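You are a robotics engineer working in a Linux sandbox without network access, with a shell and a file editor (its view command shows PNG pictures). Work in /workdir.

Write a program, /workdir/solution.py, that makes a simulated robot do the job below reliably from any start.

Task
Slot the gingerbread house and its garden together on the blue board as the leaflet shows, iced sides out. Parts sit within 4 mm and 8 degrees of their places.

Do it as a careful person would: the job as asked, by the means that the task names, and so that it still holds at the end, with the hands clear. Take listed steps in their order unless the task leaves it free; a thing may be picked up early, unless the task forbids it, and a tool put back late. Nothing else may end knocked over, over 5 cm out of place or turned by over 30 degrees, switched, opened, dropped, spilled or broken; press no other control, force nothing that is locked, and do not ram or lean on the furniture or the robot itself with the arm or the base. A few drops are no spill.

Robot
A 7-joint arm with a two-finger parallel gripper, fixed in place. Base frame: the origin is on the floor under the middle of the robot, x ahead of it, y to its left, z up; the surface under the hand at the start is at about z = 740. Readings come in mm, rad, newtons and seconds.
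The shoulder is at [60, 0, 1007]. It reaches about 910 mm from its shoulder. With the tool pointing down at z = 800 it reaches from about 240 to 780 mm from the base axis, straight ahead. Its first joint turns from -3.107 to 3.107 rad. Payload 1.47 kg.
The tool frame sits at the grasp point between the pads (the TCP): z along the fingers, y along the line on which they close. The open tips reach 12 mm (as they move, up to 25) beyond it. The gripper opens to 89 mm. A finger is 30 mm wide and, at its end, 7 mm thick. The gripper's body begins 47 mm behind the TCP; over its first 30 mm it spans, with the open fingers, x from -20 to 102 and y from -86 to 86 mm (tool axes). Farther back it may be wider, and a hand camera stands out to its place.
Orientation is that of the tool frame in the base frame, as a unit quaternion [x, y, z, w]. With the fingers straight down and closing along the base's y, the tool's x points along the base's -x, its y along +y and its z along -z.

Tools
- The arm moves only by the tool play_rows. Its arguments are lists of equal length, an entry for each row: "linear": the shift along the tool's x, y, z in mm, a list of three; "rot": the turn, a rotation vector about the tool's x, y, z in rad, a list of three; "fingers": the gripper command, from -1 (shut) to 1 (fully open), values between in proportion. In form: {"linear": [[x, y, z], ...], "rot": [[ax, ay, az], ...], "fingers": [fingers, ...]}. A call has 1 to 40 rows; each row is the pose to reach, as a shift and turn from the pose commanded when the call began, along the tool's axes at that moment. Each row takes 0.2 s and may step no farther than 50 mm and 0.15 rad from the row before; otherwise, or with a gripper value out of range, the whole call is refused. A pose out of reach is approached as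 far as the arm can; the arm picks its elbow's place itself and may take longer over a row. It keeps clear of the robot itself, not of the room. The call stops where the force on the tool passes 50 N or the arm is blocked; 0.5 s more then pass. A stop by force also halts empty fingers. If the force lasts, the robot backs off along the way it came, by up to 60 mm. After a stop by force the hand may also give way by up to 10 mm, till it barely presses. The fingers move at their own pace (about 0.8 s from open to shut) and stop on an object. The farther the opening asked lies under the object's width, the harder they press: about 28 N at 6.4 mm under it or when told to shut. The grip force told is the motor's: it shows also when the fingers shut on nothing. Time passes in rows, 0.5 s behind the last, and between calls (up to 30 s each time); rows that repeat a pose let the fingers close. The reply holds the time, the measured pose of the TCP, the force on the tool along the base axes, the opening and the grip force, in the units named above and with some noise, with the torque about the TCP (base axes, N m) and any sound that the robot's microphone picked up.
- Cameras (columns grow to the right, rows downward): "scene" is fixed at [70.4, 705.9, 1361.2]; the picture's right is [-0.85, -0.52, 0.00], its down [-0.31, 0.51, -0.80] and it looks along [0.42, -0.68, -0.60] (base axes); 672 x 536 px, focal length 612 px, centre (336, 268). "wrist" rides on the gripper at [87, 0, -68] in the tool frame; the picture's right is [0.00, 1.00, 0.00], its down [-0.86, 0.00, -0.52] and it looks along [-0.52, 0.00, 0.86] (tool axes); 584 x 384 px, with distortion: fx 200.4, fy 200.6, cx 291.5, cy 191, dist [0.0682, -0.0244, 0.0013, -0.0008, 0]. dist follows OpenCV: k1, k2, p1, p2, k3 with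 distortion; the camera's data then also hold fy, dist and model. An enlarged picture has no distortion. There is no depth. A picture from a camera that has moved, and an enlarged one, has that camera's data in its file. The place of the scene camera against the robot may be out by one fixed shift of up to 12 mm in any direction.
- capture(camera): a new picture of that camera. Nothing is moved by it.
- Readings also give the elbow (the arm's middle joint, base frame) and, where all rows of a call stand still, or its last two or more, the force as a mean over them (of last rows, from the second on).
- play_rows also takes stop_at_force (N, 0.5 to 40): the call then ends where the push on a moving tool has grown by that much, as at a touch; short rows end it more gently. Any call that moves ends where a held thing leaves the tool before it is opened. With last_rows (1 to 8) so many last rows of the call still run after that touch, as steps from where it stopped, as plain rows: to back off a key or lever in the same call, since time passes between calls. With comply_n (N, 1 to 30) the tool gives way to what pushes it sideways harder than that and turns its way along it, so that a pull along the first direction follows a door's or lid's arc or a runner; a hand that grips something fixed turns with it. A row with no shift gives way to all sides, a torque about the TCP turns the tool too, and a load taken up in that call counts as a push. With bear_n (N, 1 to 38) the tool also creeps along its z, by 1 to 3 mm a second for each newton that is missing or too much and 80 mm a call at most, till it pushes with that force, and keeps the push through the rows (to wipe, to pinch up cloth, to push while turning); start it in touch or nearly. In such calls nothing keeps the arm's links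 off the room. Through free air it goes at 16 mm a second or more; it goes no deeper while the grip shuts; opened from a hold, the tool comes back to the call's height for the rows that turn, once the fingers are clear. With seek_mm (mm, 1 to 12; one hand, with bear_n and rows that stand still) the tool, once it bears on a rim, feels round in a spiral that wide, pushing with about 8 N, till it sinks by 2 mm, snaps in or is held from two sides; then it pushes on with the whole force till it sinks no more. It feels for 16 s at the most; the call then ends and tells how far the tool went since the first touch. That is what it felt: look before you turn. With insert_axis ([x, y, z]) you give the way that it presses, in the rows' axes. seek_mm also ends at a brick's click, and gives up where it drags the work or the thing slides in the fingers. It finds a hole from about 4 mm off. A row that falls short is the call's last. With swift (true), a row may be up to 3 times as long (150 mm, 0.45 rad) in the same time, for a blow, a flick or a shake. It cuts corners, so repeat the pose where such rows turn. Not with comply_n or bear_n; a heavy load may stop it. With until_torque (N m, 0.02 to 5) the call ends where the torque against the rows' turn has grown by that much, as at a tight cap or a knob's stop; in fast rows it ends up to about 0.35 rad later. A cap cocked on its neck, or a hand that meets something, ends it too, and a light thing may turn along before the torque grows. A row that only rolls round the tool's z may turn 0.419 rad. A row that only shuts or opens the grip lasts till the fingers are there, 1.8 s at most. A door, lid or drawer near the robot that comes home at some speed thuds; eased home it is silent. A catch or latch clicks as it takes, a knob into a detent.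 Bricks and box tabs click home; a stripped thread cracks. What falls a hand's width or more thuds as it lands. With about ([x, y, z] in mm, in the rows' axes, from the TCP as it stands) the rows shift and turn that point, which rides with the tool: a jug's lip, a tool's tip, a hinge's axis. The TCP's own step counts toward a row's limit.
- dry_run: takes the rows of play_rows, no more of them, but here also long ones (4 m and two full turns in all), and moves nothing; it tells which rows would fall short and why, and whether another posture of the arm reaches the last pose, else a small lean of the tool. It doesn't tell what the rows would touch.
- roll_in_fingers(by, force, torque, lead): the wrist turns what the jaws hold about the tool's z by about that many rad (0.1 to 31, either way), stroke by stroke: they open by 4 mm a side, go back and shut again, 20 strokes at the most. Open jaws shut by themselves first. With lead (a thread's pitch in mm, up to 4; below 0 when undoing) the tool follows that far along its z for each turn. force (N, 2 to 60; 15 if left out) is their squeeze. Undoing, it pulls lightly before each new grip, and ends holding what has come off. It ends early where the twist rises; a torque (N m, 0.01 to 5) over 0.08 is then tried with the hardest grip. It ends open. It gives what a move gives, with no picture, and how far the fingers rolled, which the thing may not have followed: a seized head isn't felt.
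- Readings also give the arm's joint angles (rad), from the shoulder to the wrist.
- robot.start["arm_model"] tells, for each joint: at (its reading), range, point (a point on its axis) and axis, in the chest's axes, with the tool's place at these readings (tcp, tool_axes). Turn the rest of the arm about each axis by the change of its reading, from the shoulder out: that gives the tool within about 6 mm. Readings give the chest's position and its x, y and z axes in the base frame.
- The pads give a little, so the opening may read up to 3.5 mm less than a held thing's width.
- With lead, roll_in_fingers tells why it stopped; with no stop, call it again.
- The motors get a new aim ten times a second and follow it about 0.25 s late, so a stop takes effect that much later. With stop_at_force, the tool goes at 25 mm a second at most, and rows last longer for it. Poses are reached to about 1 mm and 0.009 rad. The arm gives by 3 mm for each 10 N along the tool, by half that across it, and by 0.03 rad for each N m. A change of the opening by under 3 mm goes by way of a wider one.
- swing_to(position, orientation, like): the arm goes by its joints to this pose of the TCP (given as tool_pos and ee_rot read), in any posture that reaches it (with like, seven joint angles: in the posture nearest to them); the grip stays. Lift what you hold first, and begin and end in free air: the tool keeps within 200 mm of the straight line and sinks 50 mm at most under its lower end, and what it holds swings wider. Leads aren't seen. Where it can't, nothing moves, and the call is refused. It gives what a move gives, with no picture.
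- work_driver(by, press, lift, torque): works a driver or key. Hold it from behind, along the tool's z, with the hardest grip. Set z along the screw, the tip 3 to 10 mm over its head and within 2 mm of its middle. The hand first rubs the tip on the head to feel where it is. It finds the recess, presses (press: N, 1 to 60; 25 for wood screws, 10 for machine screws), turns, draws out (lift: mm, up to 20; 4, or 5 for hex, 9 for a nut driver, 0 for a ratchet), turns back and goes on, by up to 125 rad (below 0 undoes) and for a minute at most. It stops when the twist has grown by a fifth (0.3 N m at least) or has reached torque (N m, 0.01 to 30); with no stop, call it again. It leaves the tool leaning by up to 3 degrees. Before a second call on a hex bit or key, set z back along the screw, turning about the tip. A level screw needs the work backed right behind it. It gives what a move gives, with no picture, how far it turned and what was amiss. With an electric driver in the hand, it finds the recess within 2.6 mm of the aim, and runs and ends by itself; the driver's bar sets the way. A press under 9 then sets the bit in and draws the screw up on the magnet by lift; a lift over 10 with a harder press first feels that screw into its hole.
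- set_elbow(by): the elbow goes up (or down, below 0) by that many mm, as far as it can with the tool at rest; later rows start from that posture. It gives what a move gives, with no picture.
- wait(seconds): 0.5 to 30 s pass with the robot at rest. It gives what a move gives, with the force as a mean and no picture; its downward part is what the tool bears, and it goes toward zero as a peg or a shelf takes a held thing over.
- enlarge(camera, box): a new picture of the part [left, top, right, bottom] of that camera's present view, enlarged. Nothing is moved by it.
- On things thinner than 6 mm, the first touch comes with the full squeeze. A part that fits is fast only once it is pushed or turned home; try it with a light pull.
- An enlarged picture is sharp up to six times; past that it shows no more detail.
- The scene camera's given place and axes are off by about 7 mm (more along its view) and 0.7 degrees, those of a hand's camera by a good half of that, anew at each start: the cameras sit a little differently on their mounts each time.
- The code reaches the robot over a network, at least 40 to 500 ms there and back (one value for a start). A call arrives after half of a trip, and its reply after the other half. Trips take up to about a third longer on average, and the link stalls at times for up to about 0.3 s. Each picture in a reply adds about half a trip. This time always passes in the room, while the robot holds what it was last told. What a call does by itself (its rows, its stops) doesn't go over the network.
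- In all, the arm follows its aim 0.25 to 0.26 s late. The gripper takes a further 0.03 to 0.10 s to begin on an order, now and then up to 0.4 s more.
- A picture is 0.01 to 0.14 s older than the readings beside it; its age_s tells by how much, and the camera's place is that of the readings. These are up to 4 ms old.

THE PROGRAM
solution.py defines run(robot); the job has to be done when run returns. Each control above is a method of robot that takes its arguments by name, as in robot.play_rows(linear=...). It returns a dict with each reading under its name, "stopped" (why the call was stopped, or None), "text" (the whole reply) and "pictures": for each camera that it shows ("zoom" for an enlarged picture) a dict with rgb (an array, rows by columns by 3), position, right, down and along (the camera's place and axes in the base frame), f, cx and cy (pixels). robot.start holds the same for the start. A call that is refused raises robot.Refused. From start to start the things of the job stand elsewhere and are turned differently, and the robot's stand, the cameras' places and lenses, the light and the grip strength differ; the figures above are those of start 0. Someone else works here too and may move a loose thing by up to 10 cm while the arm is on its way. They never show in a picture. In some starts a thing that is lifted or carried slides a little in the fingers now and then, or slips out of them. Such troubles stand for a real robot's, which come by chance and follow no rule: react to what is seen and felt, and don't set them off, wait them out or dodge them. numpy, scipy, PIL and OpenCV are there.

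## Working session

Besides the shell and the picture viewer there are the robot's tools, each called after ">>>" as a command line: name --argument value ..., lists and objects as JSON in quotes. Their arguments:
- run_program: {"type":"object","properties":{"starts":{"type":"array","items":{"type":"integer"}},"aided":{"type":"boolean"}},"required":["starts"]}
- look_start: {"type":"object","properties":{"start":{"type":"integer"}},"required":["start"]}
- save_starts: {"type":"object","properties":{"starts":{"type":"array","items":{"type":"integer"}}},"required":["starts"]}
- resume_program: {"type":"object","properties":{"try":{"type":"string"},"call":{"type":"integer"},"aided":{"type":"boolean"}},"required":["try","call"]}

Start 0 reads:
time: 0.0
tool_pos: [391.3, 20.1, 1052.0]
ee_rot: [0.0, 1.0, 0.0, 0.0]
ft_force: [-0.1, 0.2, -0.1]
torque: [0.0, 0.01, 0.0]
grip_width: 88.9
gripper_force: 0.1
joint angles: [1.265, -0.867, -0.799, 2.225, -0.579, 1.599, -2.482]
elbow: [38.3, -201.0, 1224.8]
chest position: [-0.0, -0.1, 1007.0]
chest axes: [[1.0, 0.0, 0.0], [0.0, 1.0, 0.0], [0.0, 0.0, 1.0]]
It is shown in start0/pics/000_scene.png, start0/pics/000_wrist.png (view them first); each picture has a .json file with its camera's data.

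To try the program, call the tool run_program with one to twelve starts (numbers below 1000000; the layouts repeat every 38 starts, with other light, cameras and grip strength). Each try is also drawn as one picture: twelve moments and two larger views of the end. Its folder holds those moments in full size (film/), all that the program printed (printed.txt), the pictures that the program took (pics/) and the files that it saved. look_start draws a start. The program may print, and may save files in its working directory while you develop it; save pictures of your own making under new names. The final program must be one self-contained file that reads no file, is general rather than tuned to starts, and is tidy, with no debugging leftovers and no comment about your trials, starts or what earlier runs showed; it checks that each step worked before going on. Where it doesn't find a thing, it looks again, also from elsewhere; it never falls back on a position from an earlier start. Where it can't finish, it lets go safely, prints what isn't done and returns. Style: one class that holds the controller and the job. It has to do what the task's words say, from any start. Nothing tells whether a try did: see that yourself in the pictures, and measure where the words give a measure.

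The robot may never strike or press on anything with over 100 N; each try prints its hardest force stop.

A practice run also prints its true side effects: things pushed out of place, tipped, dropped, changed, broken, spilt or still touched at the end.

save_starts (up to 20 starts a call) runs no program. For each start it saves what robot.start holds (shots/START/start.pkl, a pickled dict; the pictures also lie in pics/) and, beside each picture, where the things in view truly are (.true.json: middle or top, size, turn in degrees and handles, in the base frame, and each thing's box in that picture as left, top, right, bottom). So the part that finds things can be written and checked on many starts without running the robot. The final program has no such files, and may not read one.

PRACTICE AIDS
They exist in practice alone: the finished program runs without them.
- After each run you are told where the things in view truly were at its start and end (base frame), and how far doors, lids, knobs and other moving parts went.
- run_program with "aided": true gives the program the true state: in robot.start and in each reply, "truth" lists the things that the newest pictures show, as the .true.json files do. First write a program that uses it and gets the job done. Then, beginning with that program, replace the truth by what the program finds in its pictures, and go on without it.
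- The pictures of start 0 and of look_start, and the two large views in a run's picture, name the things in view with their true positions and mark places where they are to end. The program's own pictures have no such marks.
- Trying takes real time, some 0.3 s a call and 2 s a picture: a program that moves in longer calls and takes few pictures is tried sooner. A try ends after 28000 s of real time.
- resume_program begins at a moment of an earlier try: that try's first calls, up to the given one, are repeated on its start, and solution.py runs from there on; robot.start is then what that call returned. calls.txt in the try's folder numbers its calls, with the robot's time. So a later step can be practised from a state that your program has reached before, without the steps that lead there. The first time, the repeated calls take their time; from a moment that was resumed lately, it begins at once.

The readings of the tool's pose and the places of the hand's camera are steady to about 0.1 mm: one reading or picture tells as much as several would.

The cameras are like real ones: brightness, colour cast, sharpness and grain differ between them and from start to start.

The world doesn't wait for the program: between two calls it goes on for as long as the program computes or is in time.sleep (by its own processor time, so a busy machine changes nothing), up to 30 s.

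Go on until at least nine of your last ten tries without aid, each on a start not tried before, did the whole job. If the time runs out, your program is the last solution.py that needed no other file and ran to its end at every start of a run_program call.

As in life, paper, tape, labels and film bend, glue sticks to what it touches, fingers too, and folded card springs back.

```bash
cd /workdir; ls -laR . | head -50; cat start0/pics/*.json; nproc; free -g; python3 -c "import numpy, scipy, cv2, PIL; print(numpy.__version__, scipy.__version__, cv2.__version__, PIL.__version__)"; pip list 2>/dev/null
```

```text
.:
total 16
drwxr-xr-x  4 agent agent 4096 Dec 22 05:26 .
drwxr-xr-x 22 root  root  4096 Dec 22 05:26 ..
drwxr-xr-x  2 agent agent 4096 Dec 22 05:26 pics
drwxr-xr-x  3 agent agent 4096 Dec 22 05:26 start0

./pics:
total 8
drwxr-xr-x 2 agent agent 4096 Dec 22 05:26 .
drwxr-xr-x 4 agent agent 4096 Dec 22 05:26 ..

./start0:
total 12
drwxr-xr-x 3 agent agent 4096 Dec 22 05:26 .
drwxr-xr-x 4 agent agent 4096 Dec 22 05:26 ..
drwxr-xr-x 2 agent agent 4096 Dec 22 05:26 pics

./start0/pics:
total 748
drwxr-xr-x 2 agent agent   4096 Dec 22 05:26 .
drwxr-xr-x 3 agent agent   4096 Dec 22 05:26 ..
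-rw-r--r-- 1 agent agent    195 Jan  1  1970 000_scene.json
-rw-r--r-- 1 agent agent 460893 Jan  1  1970 000_scene.png
-rw-r--r-- 1 agent agent    269 Jan  1  1970 000_wrist.json
-rw-r--r-- 1 agent agent 286382 Jan  1  1970 000_wrist.png
{"position": [70.4, 705.9, 1361.2], "right": [-0.8521, -0.5233, 0.0], "down": [-0.3135, 0.5105, -0.8007], "along": [0.419, -0.6823, -0.5991], "f": 612.3, "cx": 336.0, "cy": 268.0, "age_s": 0.095}{"position": [304.9, 20.2, 1120.3], "right": [0.0012, 1.0, 0.0008], "down": [0.8553, -0.0015, 0.518], "along": [0.518, 0.0001, -0.8553], "f": 200.4, "cx": 291.5, "cy": 191.0, "fy": 200.6, "dist": [0.0682, -0.0244, 0.0013, -0.0008, 0], "model": "radial", "age_s": 0.045}2
               total        used        free      shared  buff/cache   available
Mem:               3           0           3           0           0           3
Swap:              0           0           0
2.3.5 1.16.1 4.12.0 12.3.0
```

View /workdir/start0/pics/000_scene.png

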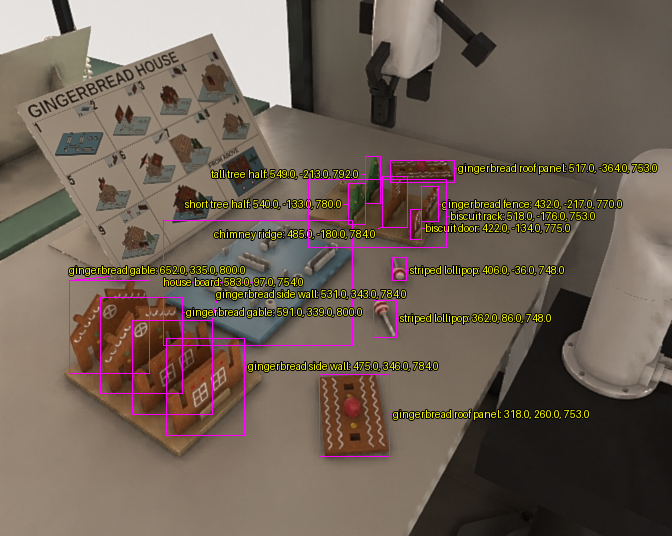

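View /workdir/start0/pics/000_wrist.png

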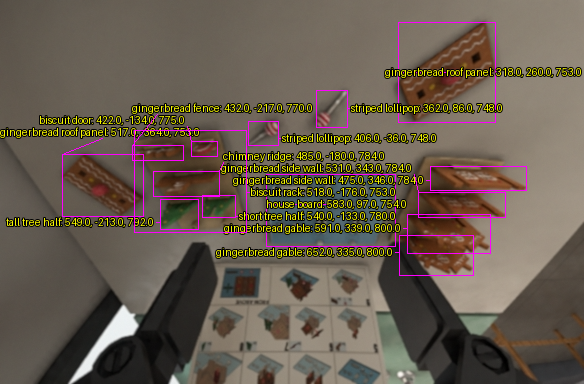

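>>> save_starts --starts '[0,1,2,3,4,5,6,7,8,9,10,11,12,13,14,15,16,17,18,19]'

```text
shots/0: start.pkl, pics/000_scene.true.json, pics/000_wrist.true.json
shots/1: start.pkl, pics/000_scene.true.json, pics/000_wrist.true.json
shots/2: start.pkl, pics/000_scene.true.json, pics/000_wrist.true.json
shots/3: start.pkl, pics/000_scene.true.json, pics/000_wrist.true.json
shots/4: start.pkl, pics/000_scene.true.json, pics/000_wrist.true.json
shots/5: start.pkl, pics/000_scene.true.json, pics/000_wrist.true.json
shots/6: start.pkl, pics/000_scene.true.json, pics/000_wrist.true.json
shots/7: start.pkl, pics/000_scene.true.json, pics/000_wrist.true.json
shots/8: start.pkl, pics/000_scene.true.json, pics/000_wrist.true.json
shots/9: start.pkl, pics/000_scene.true.json, pics/000_wrist.true.json
shots/10: start.pkl, pics/000_scene.true.json, pics/000_wrist.true.json
shots/11: start.pkl, pics/000_scene.true.json, pics/000_wrist.true.json
shots/12: start.pkl, pics/000_scene.true.json, pics/000_wrist.true.json
shots/13: start.pkl, pics/000_scene.true.json, pics/000_wrist.true.json
shots/14: start.pkl, pics/000_scene.true.json, pics/000_wrist.true.json
shots/15: start.pkl, pics/000_scene.true.json, pics/000_wrist.true.json
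shots/16: start.pkl, pics/000_scene.true.json, pics/000_wrist.true.json
shots/17: start.pkl, pics/000_scene.true.json, pics/000_wrist.true.json
shots/18: start.pkl, pics/000_scene.true.json, pics/000_wrist.true.json
shots/19: start.pkl, pics/000_scene.true.json, pics/000_wrist.true.json
```

>>> look_start --start 1

```text
time: 0.0
tool_pos: [417.7, 286.5, 1050.7]
ee_rot: [0.0, 1.0, 0.0, 0.0]
ft_force: [-0.1, 0.1, 0.9]
torque: [-0.01, -0.01, -0.03]
grip_width: 88.6
gripper_force: 0.1
joint angles: [0.67, -0.072, 0.003, 1.881, 0.0, 1.333, -2.466]
elbow: [83.6, 20.3, 1299.8]
chest position: [-0.1, -0.2, 1007.1]
chest axes: [[1.0, -0.0002, 0.0], [0.0002, 1.0, 0.0], [0.0, 0.0, 1.0]]
pictures: runs/002_start1/pics/000_scene.png, runs/002_start1/pics/000_wrist.png
```

```bash
cd /workdir; ls -R shots/0 runs; cat shots/0/pics/000_scene.true.json; echo; cat shots/0/pics/000_wrist.true.json; python3 -c "
import pickle
d=pickle.load(open('shots/0/start.pkl','rb'))
for k,v in d.items():
    if k=='pictures':
        for c,p in v.items(): print(c,{a:(b if a!='rgb' else b.shape) for a,b in p.items()})
    else: print(k,v)
"
```

```text
runs:
002_start1

runs/002_start1:
pics

runs/002_start1/pics:
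000_scene.json
000_scene.png
000_wrist.json
000_wrist.png

shots/0:
pics
start.pkl

shots/0/pics:
000_scene.json
000_scene.png
000_scene.true.json
000_wrist.json
000_wrist.png
000_wrist.true.json
{"time_s": 0.0, "things": [{"name": "house board", "centre": [583.0, 97.0, 754.0], "size": [260.0, 190.0, 28.0], "yaw": -90.0, "tilt": 0, "foot_top_z": [740.0, 768.0], "box": [163, 220, 352, 345]}, {"name": "gingerbread side wall", "centre": [475.0, 346.0, 784.0], "size": [116.0, 7.0, 68.0], "yaw": -93.0, "tilt": 0, "foot_top_z": [750.0, 818.0], "box": [166, 338, 244, 435]}, {"name": "gingerbread gable", "centre": [591.0, 339.0, 800.0], "size": [120.0, 7.0, 100.0], "yaw": -93.0, "tilt": 0, "foot_top_z": [750.0, 850.0], "box": [100, 297, 182, 393]}, {"name": "gingerbread roof panel", "centre": [318.0, 260.0, 753.0], "size": [76.0, 120.0, 26.0], "yaw": -144.0, "tilt": 0, "foot_top_z": [740.0, 766.0], "box": [319, 374, 389, 456]}, {"name": "striped lollipop", "centre": [362.0, 86.0, 748.0], "size": [23.0, 23.0, 68.0], "yaw": 49.0, "tilt": 81, "foot_top_z": [731.0, 765.0], "box": [373, 300, 396, 337]}, {"name": "gingerbread side wall", "centre": [531.0, 343.0, 784.0], "size": [116.0, 7.0, 68.0], "yaw": -93.0, "tilt": 0, "foot_top_z": [750.0, 818.0], "box": [132, 320, 212, 414]}, {"name": "gingerbread gable", "centre": [652.0, 335.0, 800.0], "size": [120.0, 7.0, 100.0], "yaw": -93.0, "tilt": 0, "foot_top_z": [750.0, 850.0], "box": [69, 280, 149, 373]}, {"name": "gingerbread roof panel", "centre": [517.0, -364.0, 753.0], "size": [76.0, 120.0, 26.0], "yaw": 126.0, "tilt": 0, "foot_top_z": [740.0, 766.0], "box": [390, 160, 454, 182]}, {"name": "striped lollipop", "centre": [406.0, -36.0, 748.0], "size": [23.0, 23.0, 68.0], "yaw": -145.0, "tilt": 81, "foot_top_z": [731.0, 765.0], "box":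 [392, 257, 406, 280]}, {"name": "chimney ridge", "centre": [485.0, -180.0, 784.0], "size": [108.0, 7.0, 68.0], "yaw": -83.0, "tilt": 0, "foot_top_z": [750.0, 818.0], "box": [382, 176, 407, 227]}, {"name": "biscuit door", "centre": [422.0, -134.0, 775.0], "size": [30.0, 7.0, 50.0], "yaw": -83.0, "tilt": 0, "foot_top_z": [750.0, 800.0], "box": [410, 209, 421, 239]}, {"name": "gingerbread fence", "centre": [432.0, -217.0, 770.0], "size": [72.0, 7.0, 40.0], "yaw": -83.0, "tilt": 0, "foot_top_z": [750.0, 790.0], "box": [421, 186, 438, 221]}, {"name": "short tree half", "centre": [540.0, -133.0, 780.0], "size": [60.0, 7.0, 60.0], "yaw": -83.0, "tilt": 0, "foot_top_z": [750.0, 810.0], "box": [348, 183, 365, 224]}, {"name": "tall tree half", "centre": [549.0, -213.0, 792.0], "size": [60.0, 7.0, 84.0], "yaw": -83.0, "tilt": 0, "foot_top_z": [750.0, 834.0], "box": [365, 156, 380, 203]}, {"name": "biscuit rack", "centre": [518.0, -176.0, 753.0], "size": [150.0, 220.0, 26.0], "yaw": -83.0, "tilt": 0, "foot_top_z": [740.0, 766.0], "box": [308, 179, 446, 247]}]}
{"time_s": 0.0, "things": [{"name": "house board", "centre": [583.0, 97.0, 754.0], "size": [260.0, 190.0, 28.0], "yaw": -90.0, "tilt": 0, "foot_top_z": [740.0, 768.0], "box": [266, 174, 395, 246]}, {"name": "gingerbread side wall", "centre": [475.0, 346.0, 784.0], "size": [116.0, 7.0, 68.0], "yaw": -93.0, "tilt": 0, "foot_top_z": [750.0, 818.0], "box": [430, 166, 526, 190]}, {"name": "gingerbread gable", "centre": [591.0, 339.0, 800.0], "size": [120.0, 7.0, 100.0], "yaw": -93.0, "tilt": 0, "foot_top_z": [750.0, 850.0], "box": [407, 214, 490, 253]}, {"name": "gingerbread roof panel", "centre": [318.0, 260.0, 753.0], "size": [76.0, 120.0, 26.0], "yaw": -144.0, "tilt": 0, "foot_top_z": [740.0, 766.0], "box": [398, 22, 495, 122]},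 {"name": "striped lollipop", "centre": [362.0, 86.0, 748.0], "size": [23.0, 23.0, 68.0], "yaw": 49.0, "tilt": 81, "foot_top_z": [731.0, 765.0], "box": [316, 90, 347, 127]}, {"name": "gingerbread side wall", "centre": [531.0, 343.0, 784.0], "size": [116.0, 7.0, 68.0], "yaw": -93.0, "tilt": 0, "foot_top_z": [750.0, 818.0], "box": [418, 192, 505, 217]}, {"name": "gingerbread gable", "centre": [652.0, 335.0, 800.0], "size": [120.0, 7.0, 100.0], "yaw": -93.0, "tilt": 0, "foot_top_z": [750.0, 850.0], "box": [399, 235, 473, 275]}, {"name": "gingerbread roof panel", "centre": [517.0, -364.0, 753.0], "size": [76.0, 120.0, 26.0], "yaw": 126.0, "tilt": 0, "foot_top_z": [740.0, 766.0], "box": [62, 154, 143, 216]}, {"name": "striped lollipop", "centre": [406.0, -36.0, 748.0], "size": [23.0, 23.0, 68.0], "yaw": -145.0, "tilt": 81, "foot_top_z": [731.0, 765.0], "box": [248, 121, 278, 145]}, {"name": "chimney ridge", "centre": [485.0, -180.0, 784.0], "size": [108.0, 7.0, 68.0], "yaw": -83.0, "tilt": 0, "foot_top_z": [750.0, 818.0], "box": [153, 171, 219, 196]}, {"name": "biscuit door", "centre": [422.0, -134.0, 775.0], "size": [30.0, 7.0, 50.0], "yaw": -83.0, "tilt": 0, "foot_top_z": [750.0, 800.0], "box": [191, 141, 217, 156]}, {"name": "gingerbread fence", "centre": [432.0, -217.0, 770.0], "size": [72.0, 7.0, 40.0], "yaw": -83.0, "tilt": 0, "foot_top_z": [750.0, 790.0], "box": [132, 145, 183, 160]}, {"name": "short tree half", "centre": [540.0, -133.0, 780.0], "size": [60.0, 7.0, 60.0], "yaw": -83.0, "tilt": 0, "foot_top_z": [750.0, 810.0], "box": [202, 195, 235, 217]}, {"name": "tall tree half", "centre": [549.0, -213.0, 792.0], "size": [60.0, 7.0, 84.0], "yaw": -83.0, "tilt": 0, "foot_top_z": [750.0, 834.0], "box": [160, 199, 198, 229]}, {"name": "biscuit rack", "centre": [518.0, -176.0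, 753.0], "size": [150.0, 220.0, 26.0], "yaw": -83.0, "tilt": 0, "foot_top_z": [740.0, 766.0], "box": [134, 130, 246, 232]}]}stopped None
text time: 0.0
tool_pos: [391.3, 20.1, 1052.0]
ee_rot: [0.0, 1.0, 0.0, 0.0]
ft_force: [-0.1, 0.2, -0.1]
torque: [0.0, 0.01, 0.0]
grip_width: 88.9
gripper_force: 0.1
joint angles: [1.265, -0.867, -0.799, 2.225, -0.579, 1.599, -2.482]
elbow: [38.3, -201.0, 1224.8]
chest position: [-0.0, -0.1, 1007.0]
chest axes: [[1.0, 0.0, 0.0], [0.0, 1.0, 0.0], [0.0, 0.0, 1.0]]
time 0.0
tool_pos [391.3, 20.1, 1052.0]
ee_rot [0.0, 1.0, 0.0, 0.0]
ft_force [-0.1, 0.2, -0.1]
torque [0.0, 0.01, 0.0]
grip_width 88.9
gripper_force 0.1
joint angles [1.265, -0.867, -0.799, 2.225, -0.579, 1.599, -2.482]
elbow [38.3, -201.0, 1224.8]
chest position [-0.0, -0.1, 1007.0]
chest axes [[1.0, 0.0, 0.0], [0.0, 1.0, 0.0], [0.0, 0.0, 1.0]]
scene {'position': array([  70.4,  705.9, 1361.2]), 'right': array([-0.8521, -0.5233,  0.    ]), 'down': array([-0.3135,  0.5105, -0.8007]), 'along': array([ 0.419 , -0.6823, -0.5991]), 'f': 612.3, 'cx': 336.0, 'cy': 268.0, 'age_s': 0.095, 'rgb': (536, 672, 3)}
wrist {'position': array([ 304.9,   20.2, 1120.3]), 'right': array([1.2e-03, 1.0e+00, 8.0e-04]), 'down': array([ 0.8553, -0.0015,  0.518 ]), 'along': array([ 5.180e-01,  1.000e-04, -8.553e-01]), 'f': 200.4, 'cx': 291.5, 'cy': 191.0, 'fy': 200.6, 'dist': array([ 0.0682, -0.0244,  0.0013, -0.0008,  0.    ]), 'model': 'radial', 'age_s': 0.045, 'rgb': (384, 584, 3)}
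arm_model {'at': [1.26484, -0.86673, -0.80006, 2.22512, -0.57875, 1.59802, -2.48256], 'range': [[-3.05433, 3.05433], [-2.02458, 2.05949], [-3.05433, 3.05433], [-0.05236, 3.15905], [-3.05433, 3.05433], [-1.65806, 3.10669], [-3.05433, 3.05433]], 'point': [[60.0, 0.0, 0.0], [60.0, 0.0, 0.0], [-7.3, -213.0, 189.7], [35.8, -201.7, 217.5], [331.0, -26.7, 291.8], [331.0, -26.7, 291.8], [391.1, 19.9, 194.8]], 'axis': [[0.0, 0.0, 1.0], [-0.9536, 0.3012, 0.0], [-0.2296, -0.7268, 0.6473], [-0.5245, 0.6527, 0.5468], [0.7903, 0.6122, 0.0273], [-0.6124, 0.7906, 0.0], [0.0, 0.0001, -1.0]], 'slides': [False, False, False, False, False, False, False], 'tcp': [391.1, 19.9, 45.0], 'tool_axes': [[-1.0, 0.0, 0.0], [0.0, 1.0, 0.0001], [0.0, 0.0001, -1.0]]}
```

View /workdir/runs/002_start1/pics/000_scene.png

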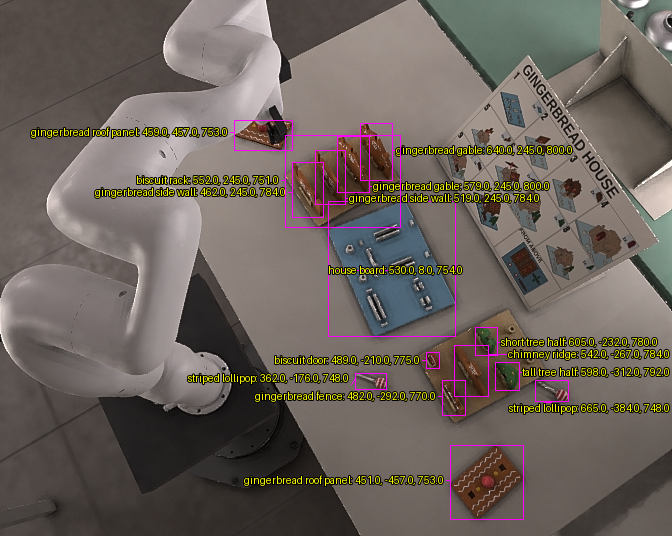

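>>> save_starts --starts '[20,21,22,23,24,25,26,27,28,29,30,31,32,33,34,35,36,37]'

```text
shots/20: start.pkl, pics/000_scene.true.json, pics/000_wrist.true.json
shots/21: start.pkl, pics/000_scene.true.json, pics/000_wrist.true.json
shots/22: start.pkl, pics/000_scene.true.json, pics/000_wrist.true.json
shots/23: start.pkl, pics/000_scene.true.json, pics/000_wrist.true.json
shots/24: start.pkl, pics/000_scene.true.json, pics/000_wrist.true.json
shots/25: start.pkl, pics/000_scene.true.json, pics/000_wrist.true.json
shots/26: start.pkl, pics/000_scene.true.json, pics/000_wrist.true.json
shots/27: start.pkl, pics/000_scene.true.json, pics/000_wrist.true.json
shots/28: start.pkl, pics/000_scene.true.json, pics/000_wrist.true.json
shots/29: start.pkl, pics/000_scene.true.json, pics/000_wrist.true.json
shots/30: start.pkl, pics/000_scene.true.json, pics/000_wrist.true.json
shots/31: start.pkl, pics/000_scene.true.json, pics/000_wrist.true.json
shots/32: start.pkl, pics/000_scene.true.json, pics/000_wrist.true.json
shots/33: start.pkl, pics/000_scene.true.json, pics/000_wrist.true.json
shots/34: start.pkl, pics/000_scene.true.json, pics/000_wrist.true.json
shots/35: start.pkl, pics/000_scene.true.json, pics/000_wrist.true.json
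shots/36: start.pkl, pics/000_scene.true.json, pics/000_wrist.true.json
shots/37: start.pkl, pics/000_scene.true.json, pics/000_wrist.true.json
```

```bash
cd /workdir; mkdir -p v; cat > sheet.py <<'E'
import pickle, numpy as np, cv2, json
for cam,cols,n in (('scene',3,9),('wrist',3,12)):
    ims=[]
    for s in range(38):
        d=pickle.load(open(f'shots/{s}/start.pkl','rb'))
        im=d['pictures'][cam]['rgb'][:,:,::-1].copy()
        cv2.putText(im,str(s),(5,25),0,1,(0,255,255),2)
        ims.append(im)
    H=max(i.shape[0] for i in ims);W=max(i.shape[1] for i in ims)
    for k in range(0,38,n):
        sh=np.zeros((H*(n//cols),W*cols,3),np.uint8)
        for j,im in enumerate(ims[k:k+n]):
            sh[j//cols*H:j//cols*H+im.shape[0],j%cols*W:j%cols*W+im.shape[1]]=im
        cv2.imwrite(f'v/sheet_{cam}_{k}.jpg',sh)
for s in range(38):
    d=pickle.load(open(f'shots/{s}/start.pkl','rb'))
    T={}
    for c in ('scene','wrist'):
        for t in json.load(open(f'shots/{s}/pics/000_{c}.true.json'))['things']:
            T[(t['name'],tuple(t['centre']))]=t
    p=d['pictures']
    print(s,d['tool_pos'],d['ee_rot'],d['chest position'],'scene',p['scene']['position'],p['scene']['f'],p['scene']['rgb'].shape,'w',p['wrist']['f'],p['wrist']['rgb'].shape)
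    print('   ',' | '.join(f"{k[0].split()[-1][:4]} {t['centre'][0]:.0f},{t['centre'][1]:.0f},{t['centre'][2]:.0f} {t['yaw']:.0f}" for k,t in sorted(T.items()) if k[0].split()[-1] in ('board','rack','panel','lollipop')))
E
python3 sheet.py
```

```text
0 [391.3, 20.1, 1052.0] [0.0, 1.0, 0.0, 0.0] [-0.0, -0.1, 1007.0] scene [  70.4  705.9 1361.2] 612.3 (536, 672, 3) w 200.4 (384, 584, 3)
    rack 518,-176,753 -83 | pane 318,260,753 -144 | pane 517,-364,753 126 | boar 583,97,754 -90 | loll 362,86,748 49 | loll 406,-36,748 -145
1 [417.7, 286.5, 1050.7] [0.0, 1.0, 0.0, 0.0] [-0.1, -0.2, 1007.1] scene [ 259.  -240.3 1843.9] 523.7 (536, 672, 3) w 200.4 (384, 584, 3)
    rack 552,245,751 -90 | pane 451,-457,753 96 | pane 459,457,753 40 | boar 530,8,754 -99 | loll 362,-176,748 38 | loll 665,-384,748 26
2 [390.7, 248.0, 1056.2] [0.0, 1.0, 0.0, 0.0] [0.0, 0.1, 1007.1] scene [ -65.  1026.1 1560. ] 736.3 (536, 672, 3) w 200.4 (384, 584, 3)
    rack 553,248,751 -118 | pane 518,-495,753 -125 | pane 592,456,753 -110 | boar 476,-26,754 -15 | loll 373,-222,748 -72 | loll 694,80,748 -65
3 [287.3, 271.7, 1019.3] [0.0, 1.0, 0.0, 0.0] [0.1, 0.0, 1007.0] scene [ 394.8  542.9 1583.2] 609.4 (536, 672, 3) w 200.4 (384, 584, 3)
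    rack 538,187,751 -87 | pane 496,-525,753 46 | pane 800,307,753 87 | boar 528,-48,754 17 | loll 707,-505,748 -148 | loll 788,-170,748 -122
4 [365.6, 282.2, 1078.6] [0.0, 1.0, 0.0, 0.0] [0.2, -0.1, 1007.0] scene [ 269.1  -18.8 1820.4] 625.4 (536, 672, 3) w 200.4 (384, 584, 3)
    rack 559,222,751 -72 | pane 366,235,753 2 | pane 522,-531,753 101 | boar 540,-50,754 -90 | loll 393,-74,748 -78 | loll 685,-187,748 151
5 [421.5, -191.1, 1035.0] [0.0, 1.0, 0.0, 0.0] [-0.1, 0.0, 1007.1] scene [-284.7 1168.2 1794.8] 736.3 (536, 672, 3) w 200.4 (384, 584, 3)
    rack 510,-310,753 -95 | pane 521,-465,753 93 | pane 647,377,753 -105 | boar 477,-43,754 13 | loll 633,-404,748 137 | loll 643,-246,748 -16
6 [415.3, -327.8, 991.7] [0.0, 1.0, 0.0, 0.0] [-0.1, -0.0, 1007.0] scene [ 224.2  740.1 1383.6] 632.5 (536, 672, 3) w 200.4 (384, 584, 3)
    rack 552,-295,753 -90 | pane 320,-396,753 -72 | pane 589,338,753 -101 | boar 414,-79,754 15 | loll 498,-405,748 -95 | loll 706,-381,748 -145
7 [374.5, 114.7, 1046.1] [0.0, 1.0, 0.0, 0.0] [-0.3, 0.1, 1007.0] scene [-289.3  847.8 2204.9] 736.3 (536, 672, 3) w 200.4 (384, 584, 3)
    rack 560,189,751 -103 | pane 461,450,753 6 | pane 520,-440,753 83 | boar 513,-26,754 -4 | loll 388,-246,748 -171 | loll 686,-244,748 -96
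8 [396.8, -238.6, 1046.3] [0.0, 1.0, 0.0, 0.0] [-0.0, -0.1, 1006.9] scene [  99.4  617.2 1551.7] 625.3 (536, 672, 3) w 200.4 (384, 584, 3)
    rack 669,-268,753 -87 | pane 602,-442,753 110 | pane 621,446,753 -114 | boar 460,22,754 -14 | loll 643,-187,752 123 | loll 701,121,748 -111
9 [394.6, 359.8, 1045.1] [0.0, 1.0, 0.0, 0.0] [0.0, 0.3, 1007.2] scene [-166.9 1153.2 2041.3] 736.3 (536, 672, 3) w 200.4 (384, 584, 3)
    rack 517,163,751 -92 | pane 436,433,753 124 | pane 455,-542,753 -91 | boar 376,-54,754 4 | loll 548,-80,748 -51 | loll 717,-327,748 139
10 [462.4, -22.0, 1009.7] [0.0, 1.0, 0.0, 0.0] [-0.1, 0.0, 1006.9] scene [ 173.3  739.2 1418.1] 605.1 (536, 672, 3) w 200.4 (384, 584, 3)
    rack 630,-319,753 -103 | rack 703,208,751 -92 | pane 528,416,753 -58 | pane 620,-551,753 -140 | boar 510,-60,754 -23 | loll 701,-92,748 175 | loll 733,-263,752 -155
11 [413.6, -153.1, 1071.7] [0.0, 1.0, 0.0, 0.0] [0.0, -0.1, 1007.2] scene [ 187.4  441.3 1696.4] 531.1 (536, 672, 3) w 200.4 (384, 584, 3)
    rack 595,-237,753 -94 | pane 527,420,753 -91 | pane 530,-381,753 -90 | boar 441,-4,754 -21 | loll 575,-467,748 -112 | loll 653,-107,748 -60
12 [453.8, -42.3, 1015.5] [0.0, 1.0, 0.0, 0.0] [0.0, -0.0, 1007.1] scene [ 142.   776.1 1861.1] 736.3 (536, 672, 3) w 200.4 (384, 584, 3)
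    rack 615,-273,753 -90 | rack 617,228,751 -92 | pane 485,-441,753 -8 | pane 586,406,753 175 | boar 542,-14,754 -95 | loll 717,-347,753 38 | loll 738,-52,748 150
13 [364.8, -231.1, 1081.2] [0.0, 1.0, 0.0, 0.0] [-0.2, 0.1, 1007.1] scene [-176.3 1276.  1757.4] 736.3 (536, 672, 3) w 200.4 (384, 584, 3)
    rack 559,-366,753 -90 | pane 465,343,753 147 | pane 617,-519,753 -176 | boar 525,-89,754 -98 | loll 391,-280,748 -84 | loll 729,-413,748 65
14 [456.6, -76.1, 1030.7] [0.0, 1.0, 0.0, 0.0] [0.1, 0.2, 1007.0] scene [ -17.7 1147.3 1954.9] 736.3 (536, 672, 3) w 200.4 (384, 584, 3)
    rack 542,-141,753 -92 | pane 502,340,753 4 | pane 529,-361,753 130 | boar 622,58,754 2 | loll 370,-67,748 -39 | loll 393,-190,748 88
15 [463.7, -264.7, 981.2] [0.0, 1.0, 0.0, 0.0] [0.0, 0.0, 1007.0] scene [  24.2  720.5 1950.4] 736.3 (536, 672, 3) w 200.4 (384, 584, 3)
    rack 542,-336,753 -88 | pane 507,430,753 -136 | pane 582,-558,753 -81 | boar 500,-58,754 -98 | loll 408,-416,748 -36 | loll 698,-314,748 -24
16 [460.5, -49.2, 1057.9] [0.0, 1.0, 0.0, 0.0] [-0.1, 0.0, 1006.9] scene [ 299.7  696.4 1442.4] 575.8 (536, 672, 3) w 200.4 (384, 584, 3)
    rack 547,263,751 -104 | rack 631,-267,753 -102 | pane 528,-452,753 8 | pane 665,418,753 89 | boar 588,4,754 -87 | loll 769,-248,748 16 | loll 779,-43,748 29
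17 [401.4, 48.4, 1082.8] [0.001, 1.0, 0.0, 0.0] [0.1, -0.0, 1007.0] scene [  65.7  901.8 1789. ] 736.3 (536, 672, 3) w 200.4 (384, 584, 3)
    rack 497,215,751 -86 | pane 526,401,753 -20 | pane 561,-449,753 102 | boar 409,-14,754 -19 | loll 668,-119,748 -97 | loll 693,112,748 -26
18 [377.1, 106.3, 1085.3] [0.0, 1.0, 0.0, 0.0] [-0.0, 0.2, 1007.0] scene [ 277.7  688.4 1559.3] 532.5 (536, 672, 3) w 200.4 (384, 584, 3)
    pane 525,-377,753 119 | pane 570,464,753 59 | boar 512,8,754 -5 | loll 646,-236,758 173 | loll 676,-309,748 -116
19 [434.2, 68.1, 1030.4] [0.0, 1.0, 0.0, 0.0] [0.0, -0.0, 1007.0] scene [  94.4 -460.5 1688. ] 573.5 (536, 672, 3) w 200.4 (384, 584, 3)
    rack 616,197,751 -87 | pane 610,-478,753 108 | pane 726,368,753 -19 | boar 507,-27,754 -165 | loll 408,-309,752 -60 | loll 423,-382,748 -93
20 [463.9, 230.4, 1085.7] [0.0, 1.0, 0.0, 0.0] [0.0, -0.0, 1006.8] scene [ -13.9 -449.  1659.7] 673.9 (536, 672, 3) w 200.4 (384, 584, 3)
    rack 498,238,751 -91 | pane 477,399,753 -170 | pane 515,-478,753 -46 | boar 424,-2,754 29 | loll 649,-92,748 137 | loll 716,-332,748 -60
21 [435.0, 240.2, 1064.0] [0.001, 1.0, 0.0, 0.0] [-0.0, 0.1, 1007.0] scene [-131.3  631.8 1395.9] 565.9 (536, 672, 3) w 200.4 (384, 584, 3)
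    rack 515,329,751 -109 | pane 527,-406,753 66 | pane 661,535,753 -113 | boar 527,58,754 -164 | loll 391,-139,748 50 | loll 721,-276,748 -166
22 [361.7, 138.0, 1088.3] [0.0, 1.0, 0.0, 0.0] [-0.1, 0.1, 1007.2] scene [ 118.5 1083.7 1666.5] 736.3 (536, 672, 3) w 200.4 (384, 584, 3)
    rack 552,297,751 -91 | pane 313,-149,753 62 | pane 593,502,753 -83 | boar 466,90,754 -5 | loll 618,-330,748 58 | loll 640,-75,754 26
23 [434.5, -245.9, 1010.1] [0.0, 1.0, 0.0, 0.0] [0.1, -0.0, 1007.1] scene [-243.6  970.5 2103. ] 736.3 (536, 672, 3) w 200.4 (384, 584, 3)
    rack 567,-236,753 -95 | pane 506,414,753 -14 | pane 528,-442,753 -176 | boar 491,8,754 -83 | loll 681,-157,754 -34 | loll 722,-303,748 23
24 [382.7, -83.6, 1083.2] [0.0, 1.0, 0.0, 0.0] [-0.1, -0.1, 1007.0] scene [  62.4 -160.1 2226.5] 718.4 (536, 672, 3) w 200.4 (384, 584, 3)
    rack 484,-294,753 -115 | pane 440,381,753 -137 | pane 555,-540,753 -120 | boar 468,-43,754 174 | loll 504,-395,754 179 | loll 607,-365,748 90
25 [456.8, 74.9, 1070.6] [0.001, 1.0, 0.0, 0.0] [-0.0, 0.0, 1007.0] scene [ 334.2  822.3 1451.8] 573.7 (536, 672, 3) w 200.4 (384, 584, 3)
    rack 584,276,751 -102 | pane 420,-478,753 -140 | pane 627,477,753 48 | boar 550,0,754 93 | loll 709,-299,754 -27 | loll 727,-82,748 103
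26 [443.8, 297.5, 1030.7] [0.0, 1.0, 0.0, 0.0] [-0.0, -0.1, 1006.9] scene [-375.1  784.8 1135.1] 736.3 (536, 672, 3) w 200.4 (384, 584, 3)
    rack 500,137,751 -76 | pane 513,-507,753 0 | pane 572,309,753 -98 | boar 489,-85,754 -2 | loll 411,-342,748 -147 | loll 737,-352,748 -40
27 [413.5, 215.8, 1023.9] [0.0, 1.0, 0.0, 0.0] [0.1, 0.2, 1006.9] scene [ 292.4  705.8 1592.6] 502.7 (536, 672, 3) w 200.4 (384, 584, 3)
    rack 649,302,751 -88 | pane 493,479,753 147 | pane 615,-411,753 -172 | boar 559,67,754 158 | loll 473,-255,748 -124 | loll 504,-170,748 -101
28 [461.4, 36.2, 978.4] [0.001, 1.0, 0.0, 0.0] [0.0, 0.1, 1007.1] scene [ 135.7 -600.7 1621.7] 455.1 (536, 672, 3) w 200.4 (384, 584, 3)
    rack 588,157,751 -74 | pane 353,-505,753 -83 | pane 555,390,753 8 | boar 536,-114,754 -91 | loll 673,-413,754 -124 | loll 675,-243,752 150
29 [450.6, -106.0, 1022.2] [0.0, 1.0, 0.0, 0.0] [0.1, 0.0, 1007.1] scene [  70.3  899.3 1742.2] 736.3 (536, 672, 3) w 200.4 (384, 584, 3)
    rack 592,-236,753 -89 | pane 643,464,753 -71 | pane 648,-418,753 105 | boar 734,-5,754 -92 | loll 517,-78,748 105 | loll 809,-362,748 97
30 [324.2, 306.8, 1040.5] [0.0, 1.0, 0.0, 0.0] [0.1, 0.0, 1007.1] scene [ 272.1   25.2 1860. ] 543.3 (536, 672, 3) w 200.4 (384, 584, 3)
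    rack 527,227,751 -85 | pane 519,-473,753 123 | pane 566,411,753 -93 | boar 460,-26,754 -166 | loll 613,-206,754 31 | loll 726,-375,748 167
31 [351.2, -288.8, 1079.8] [0.0, 1.0, 0.0, 0.0] [-0.0, -0.1, 1007.0] scene [ -96.2  649.1 1825. ] 736.3 (536, 672, 3) w 200.4 (384, 584, 3)
    rack 503,-357,753 -82 | pane 491,335,753 -178 | pane 516,-554,753 -142 | boar 479,-116,754 163 | loll 404,-473,748 -145 | loll 695,-132,748 -69
32 [445.4, 169.8, 1071.9] [0.0, 1.0, 0.0, 0.0] [0.1, -0.2, 1007.0] scene [ 106.   792.7 1472. ] 590.7 (536, 672, 3) w 200.4 (384, 584, 3)
    rack 452,240,751 -77 | pane 477,452,753 127 | pane 639,-409,753 -79 | boar 405,-11,754 10 | loll 419,-360,748 -16 | loll 658,38,748 127
33 [443.4, -297.5, 999.1] [0.0, 1.0, 0.0, 0.0] [0.0, 0.0, 1006.9] scene [ -17.8  537.4 1414.3] 594.0 (536, 672, 3) w 200.4 (384, 584, 3)
    rack 577,-296,753 -86 | pane 551,-522,753 -161 | pane 669,344,753 140 | boar 548,-31,754 -179 | loll 366,-276,748 -76 | loll 659,-170,748 -118
34 [405.5, 347.6, 1058.4] [0.0, 1.0, 0.0, 0.0] [0.1, 0.0, 1006.9] scene [-183.7 1263.1 1787.9] 736.3 (536, 672, 3) w 200.4 (384, 584, 3)
    rack 642,236,751 -92 | pane 403,-345,753 -70 | pane 533,432,753 -66 | boar 568,36,754 176 | loll 468,-239,748 180 | loll 756,-65,748 142
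35 [449.2, -113.0, 984.4] [0.0, 1.0, 0.0, 0.0] [0.0, -0.0, 1007.0] scene [ 219.7  769.7 1582.1] 532.6 (536, 672, 3) w 200.4 (384, 584, 3)
    rack 644,-191,753 -92 | pane 438,472,753 134 | pane 670,-403,753 55 | boar 499,52,754 91 | loll 513,-199,748 165 | loll 720,-295,748 -98
36 [389.9, -37.1, 1074.0] [0.0, 1.0, 0.0, 0.0] [-0.0, -0.0, 1007.0] scene [5.0000e-01 5.6610e+02 1.5717e+03] 632.0 (536, 672, 3) w 200.4 (384, 584, 3)
    pane 573,475,753 -31 | pane 658,-463,753 51 | boar 544,23,754 167 | loll 451,-130,748 -81 | loll 499,-116,748 146
37 [364.7, 142.8, 1022.3] [0.0, 1.0, 0.0, 0.0] [0.1, -0.1, 1007.0] scene [ 305.8  -12.7 1843.8] 551.0 (536, 672, 3) w 200.4 (384, 584, 3)
    rack 648,193,751 -90 | pane 570,-522,753 -73 | pane 630,395,753 -92 | boar 611,-5,754 -180 | loll 688,-470,748 -116 | loll 715,-297,758 105
```

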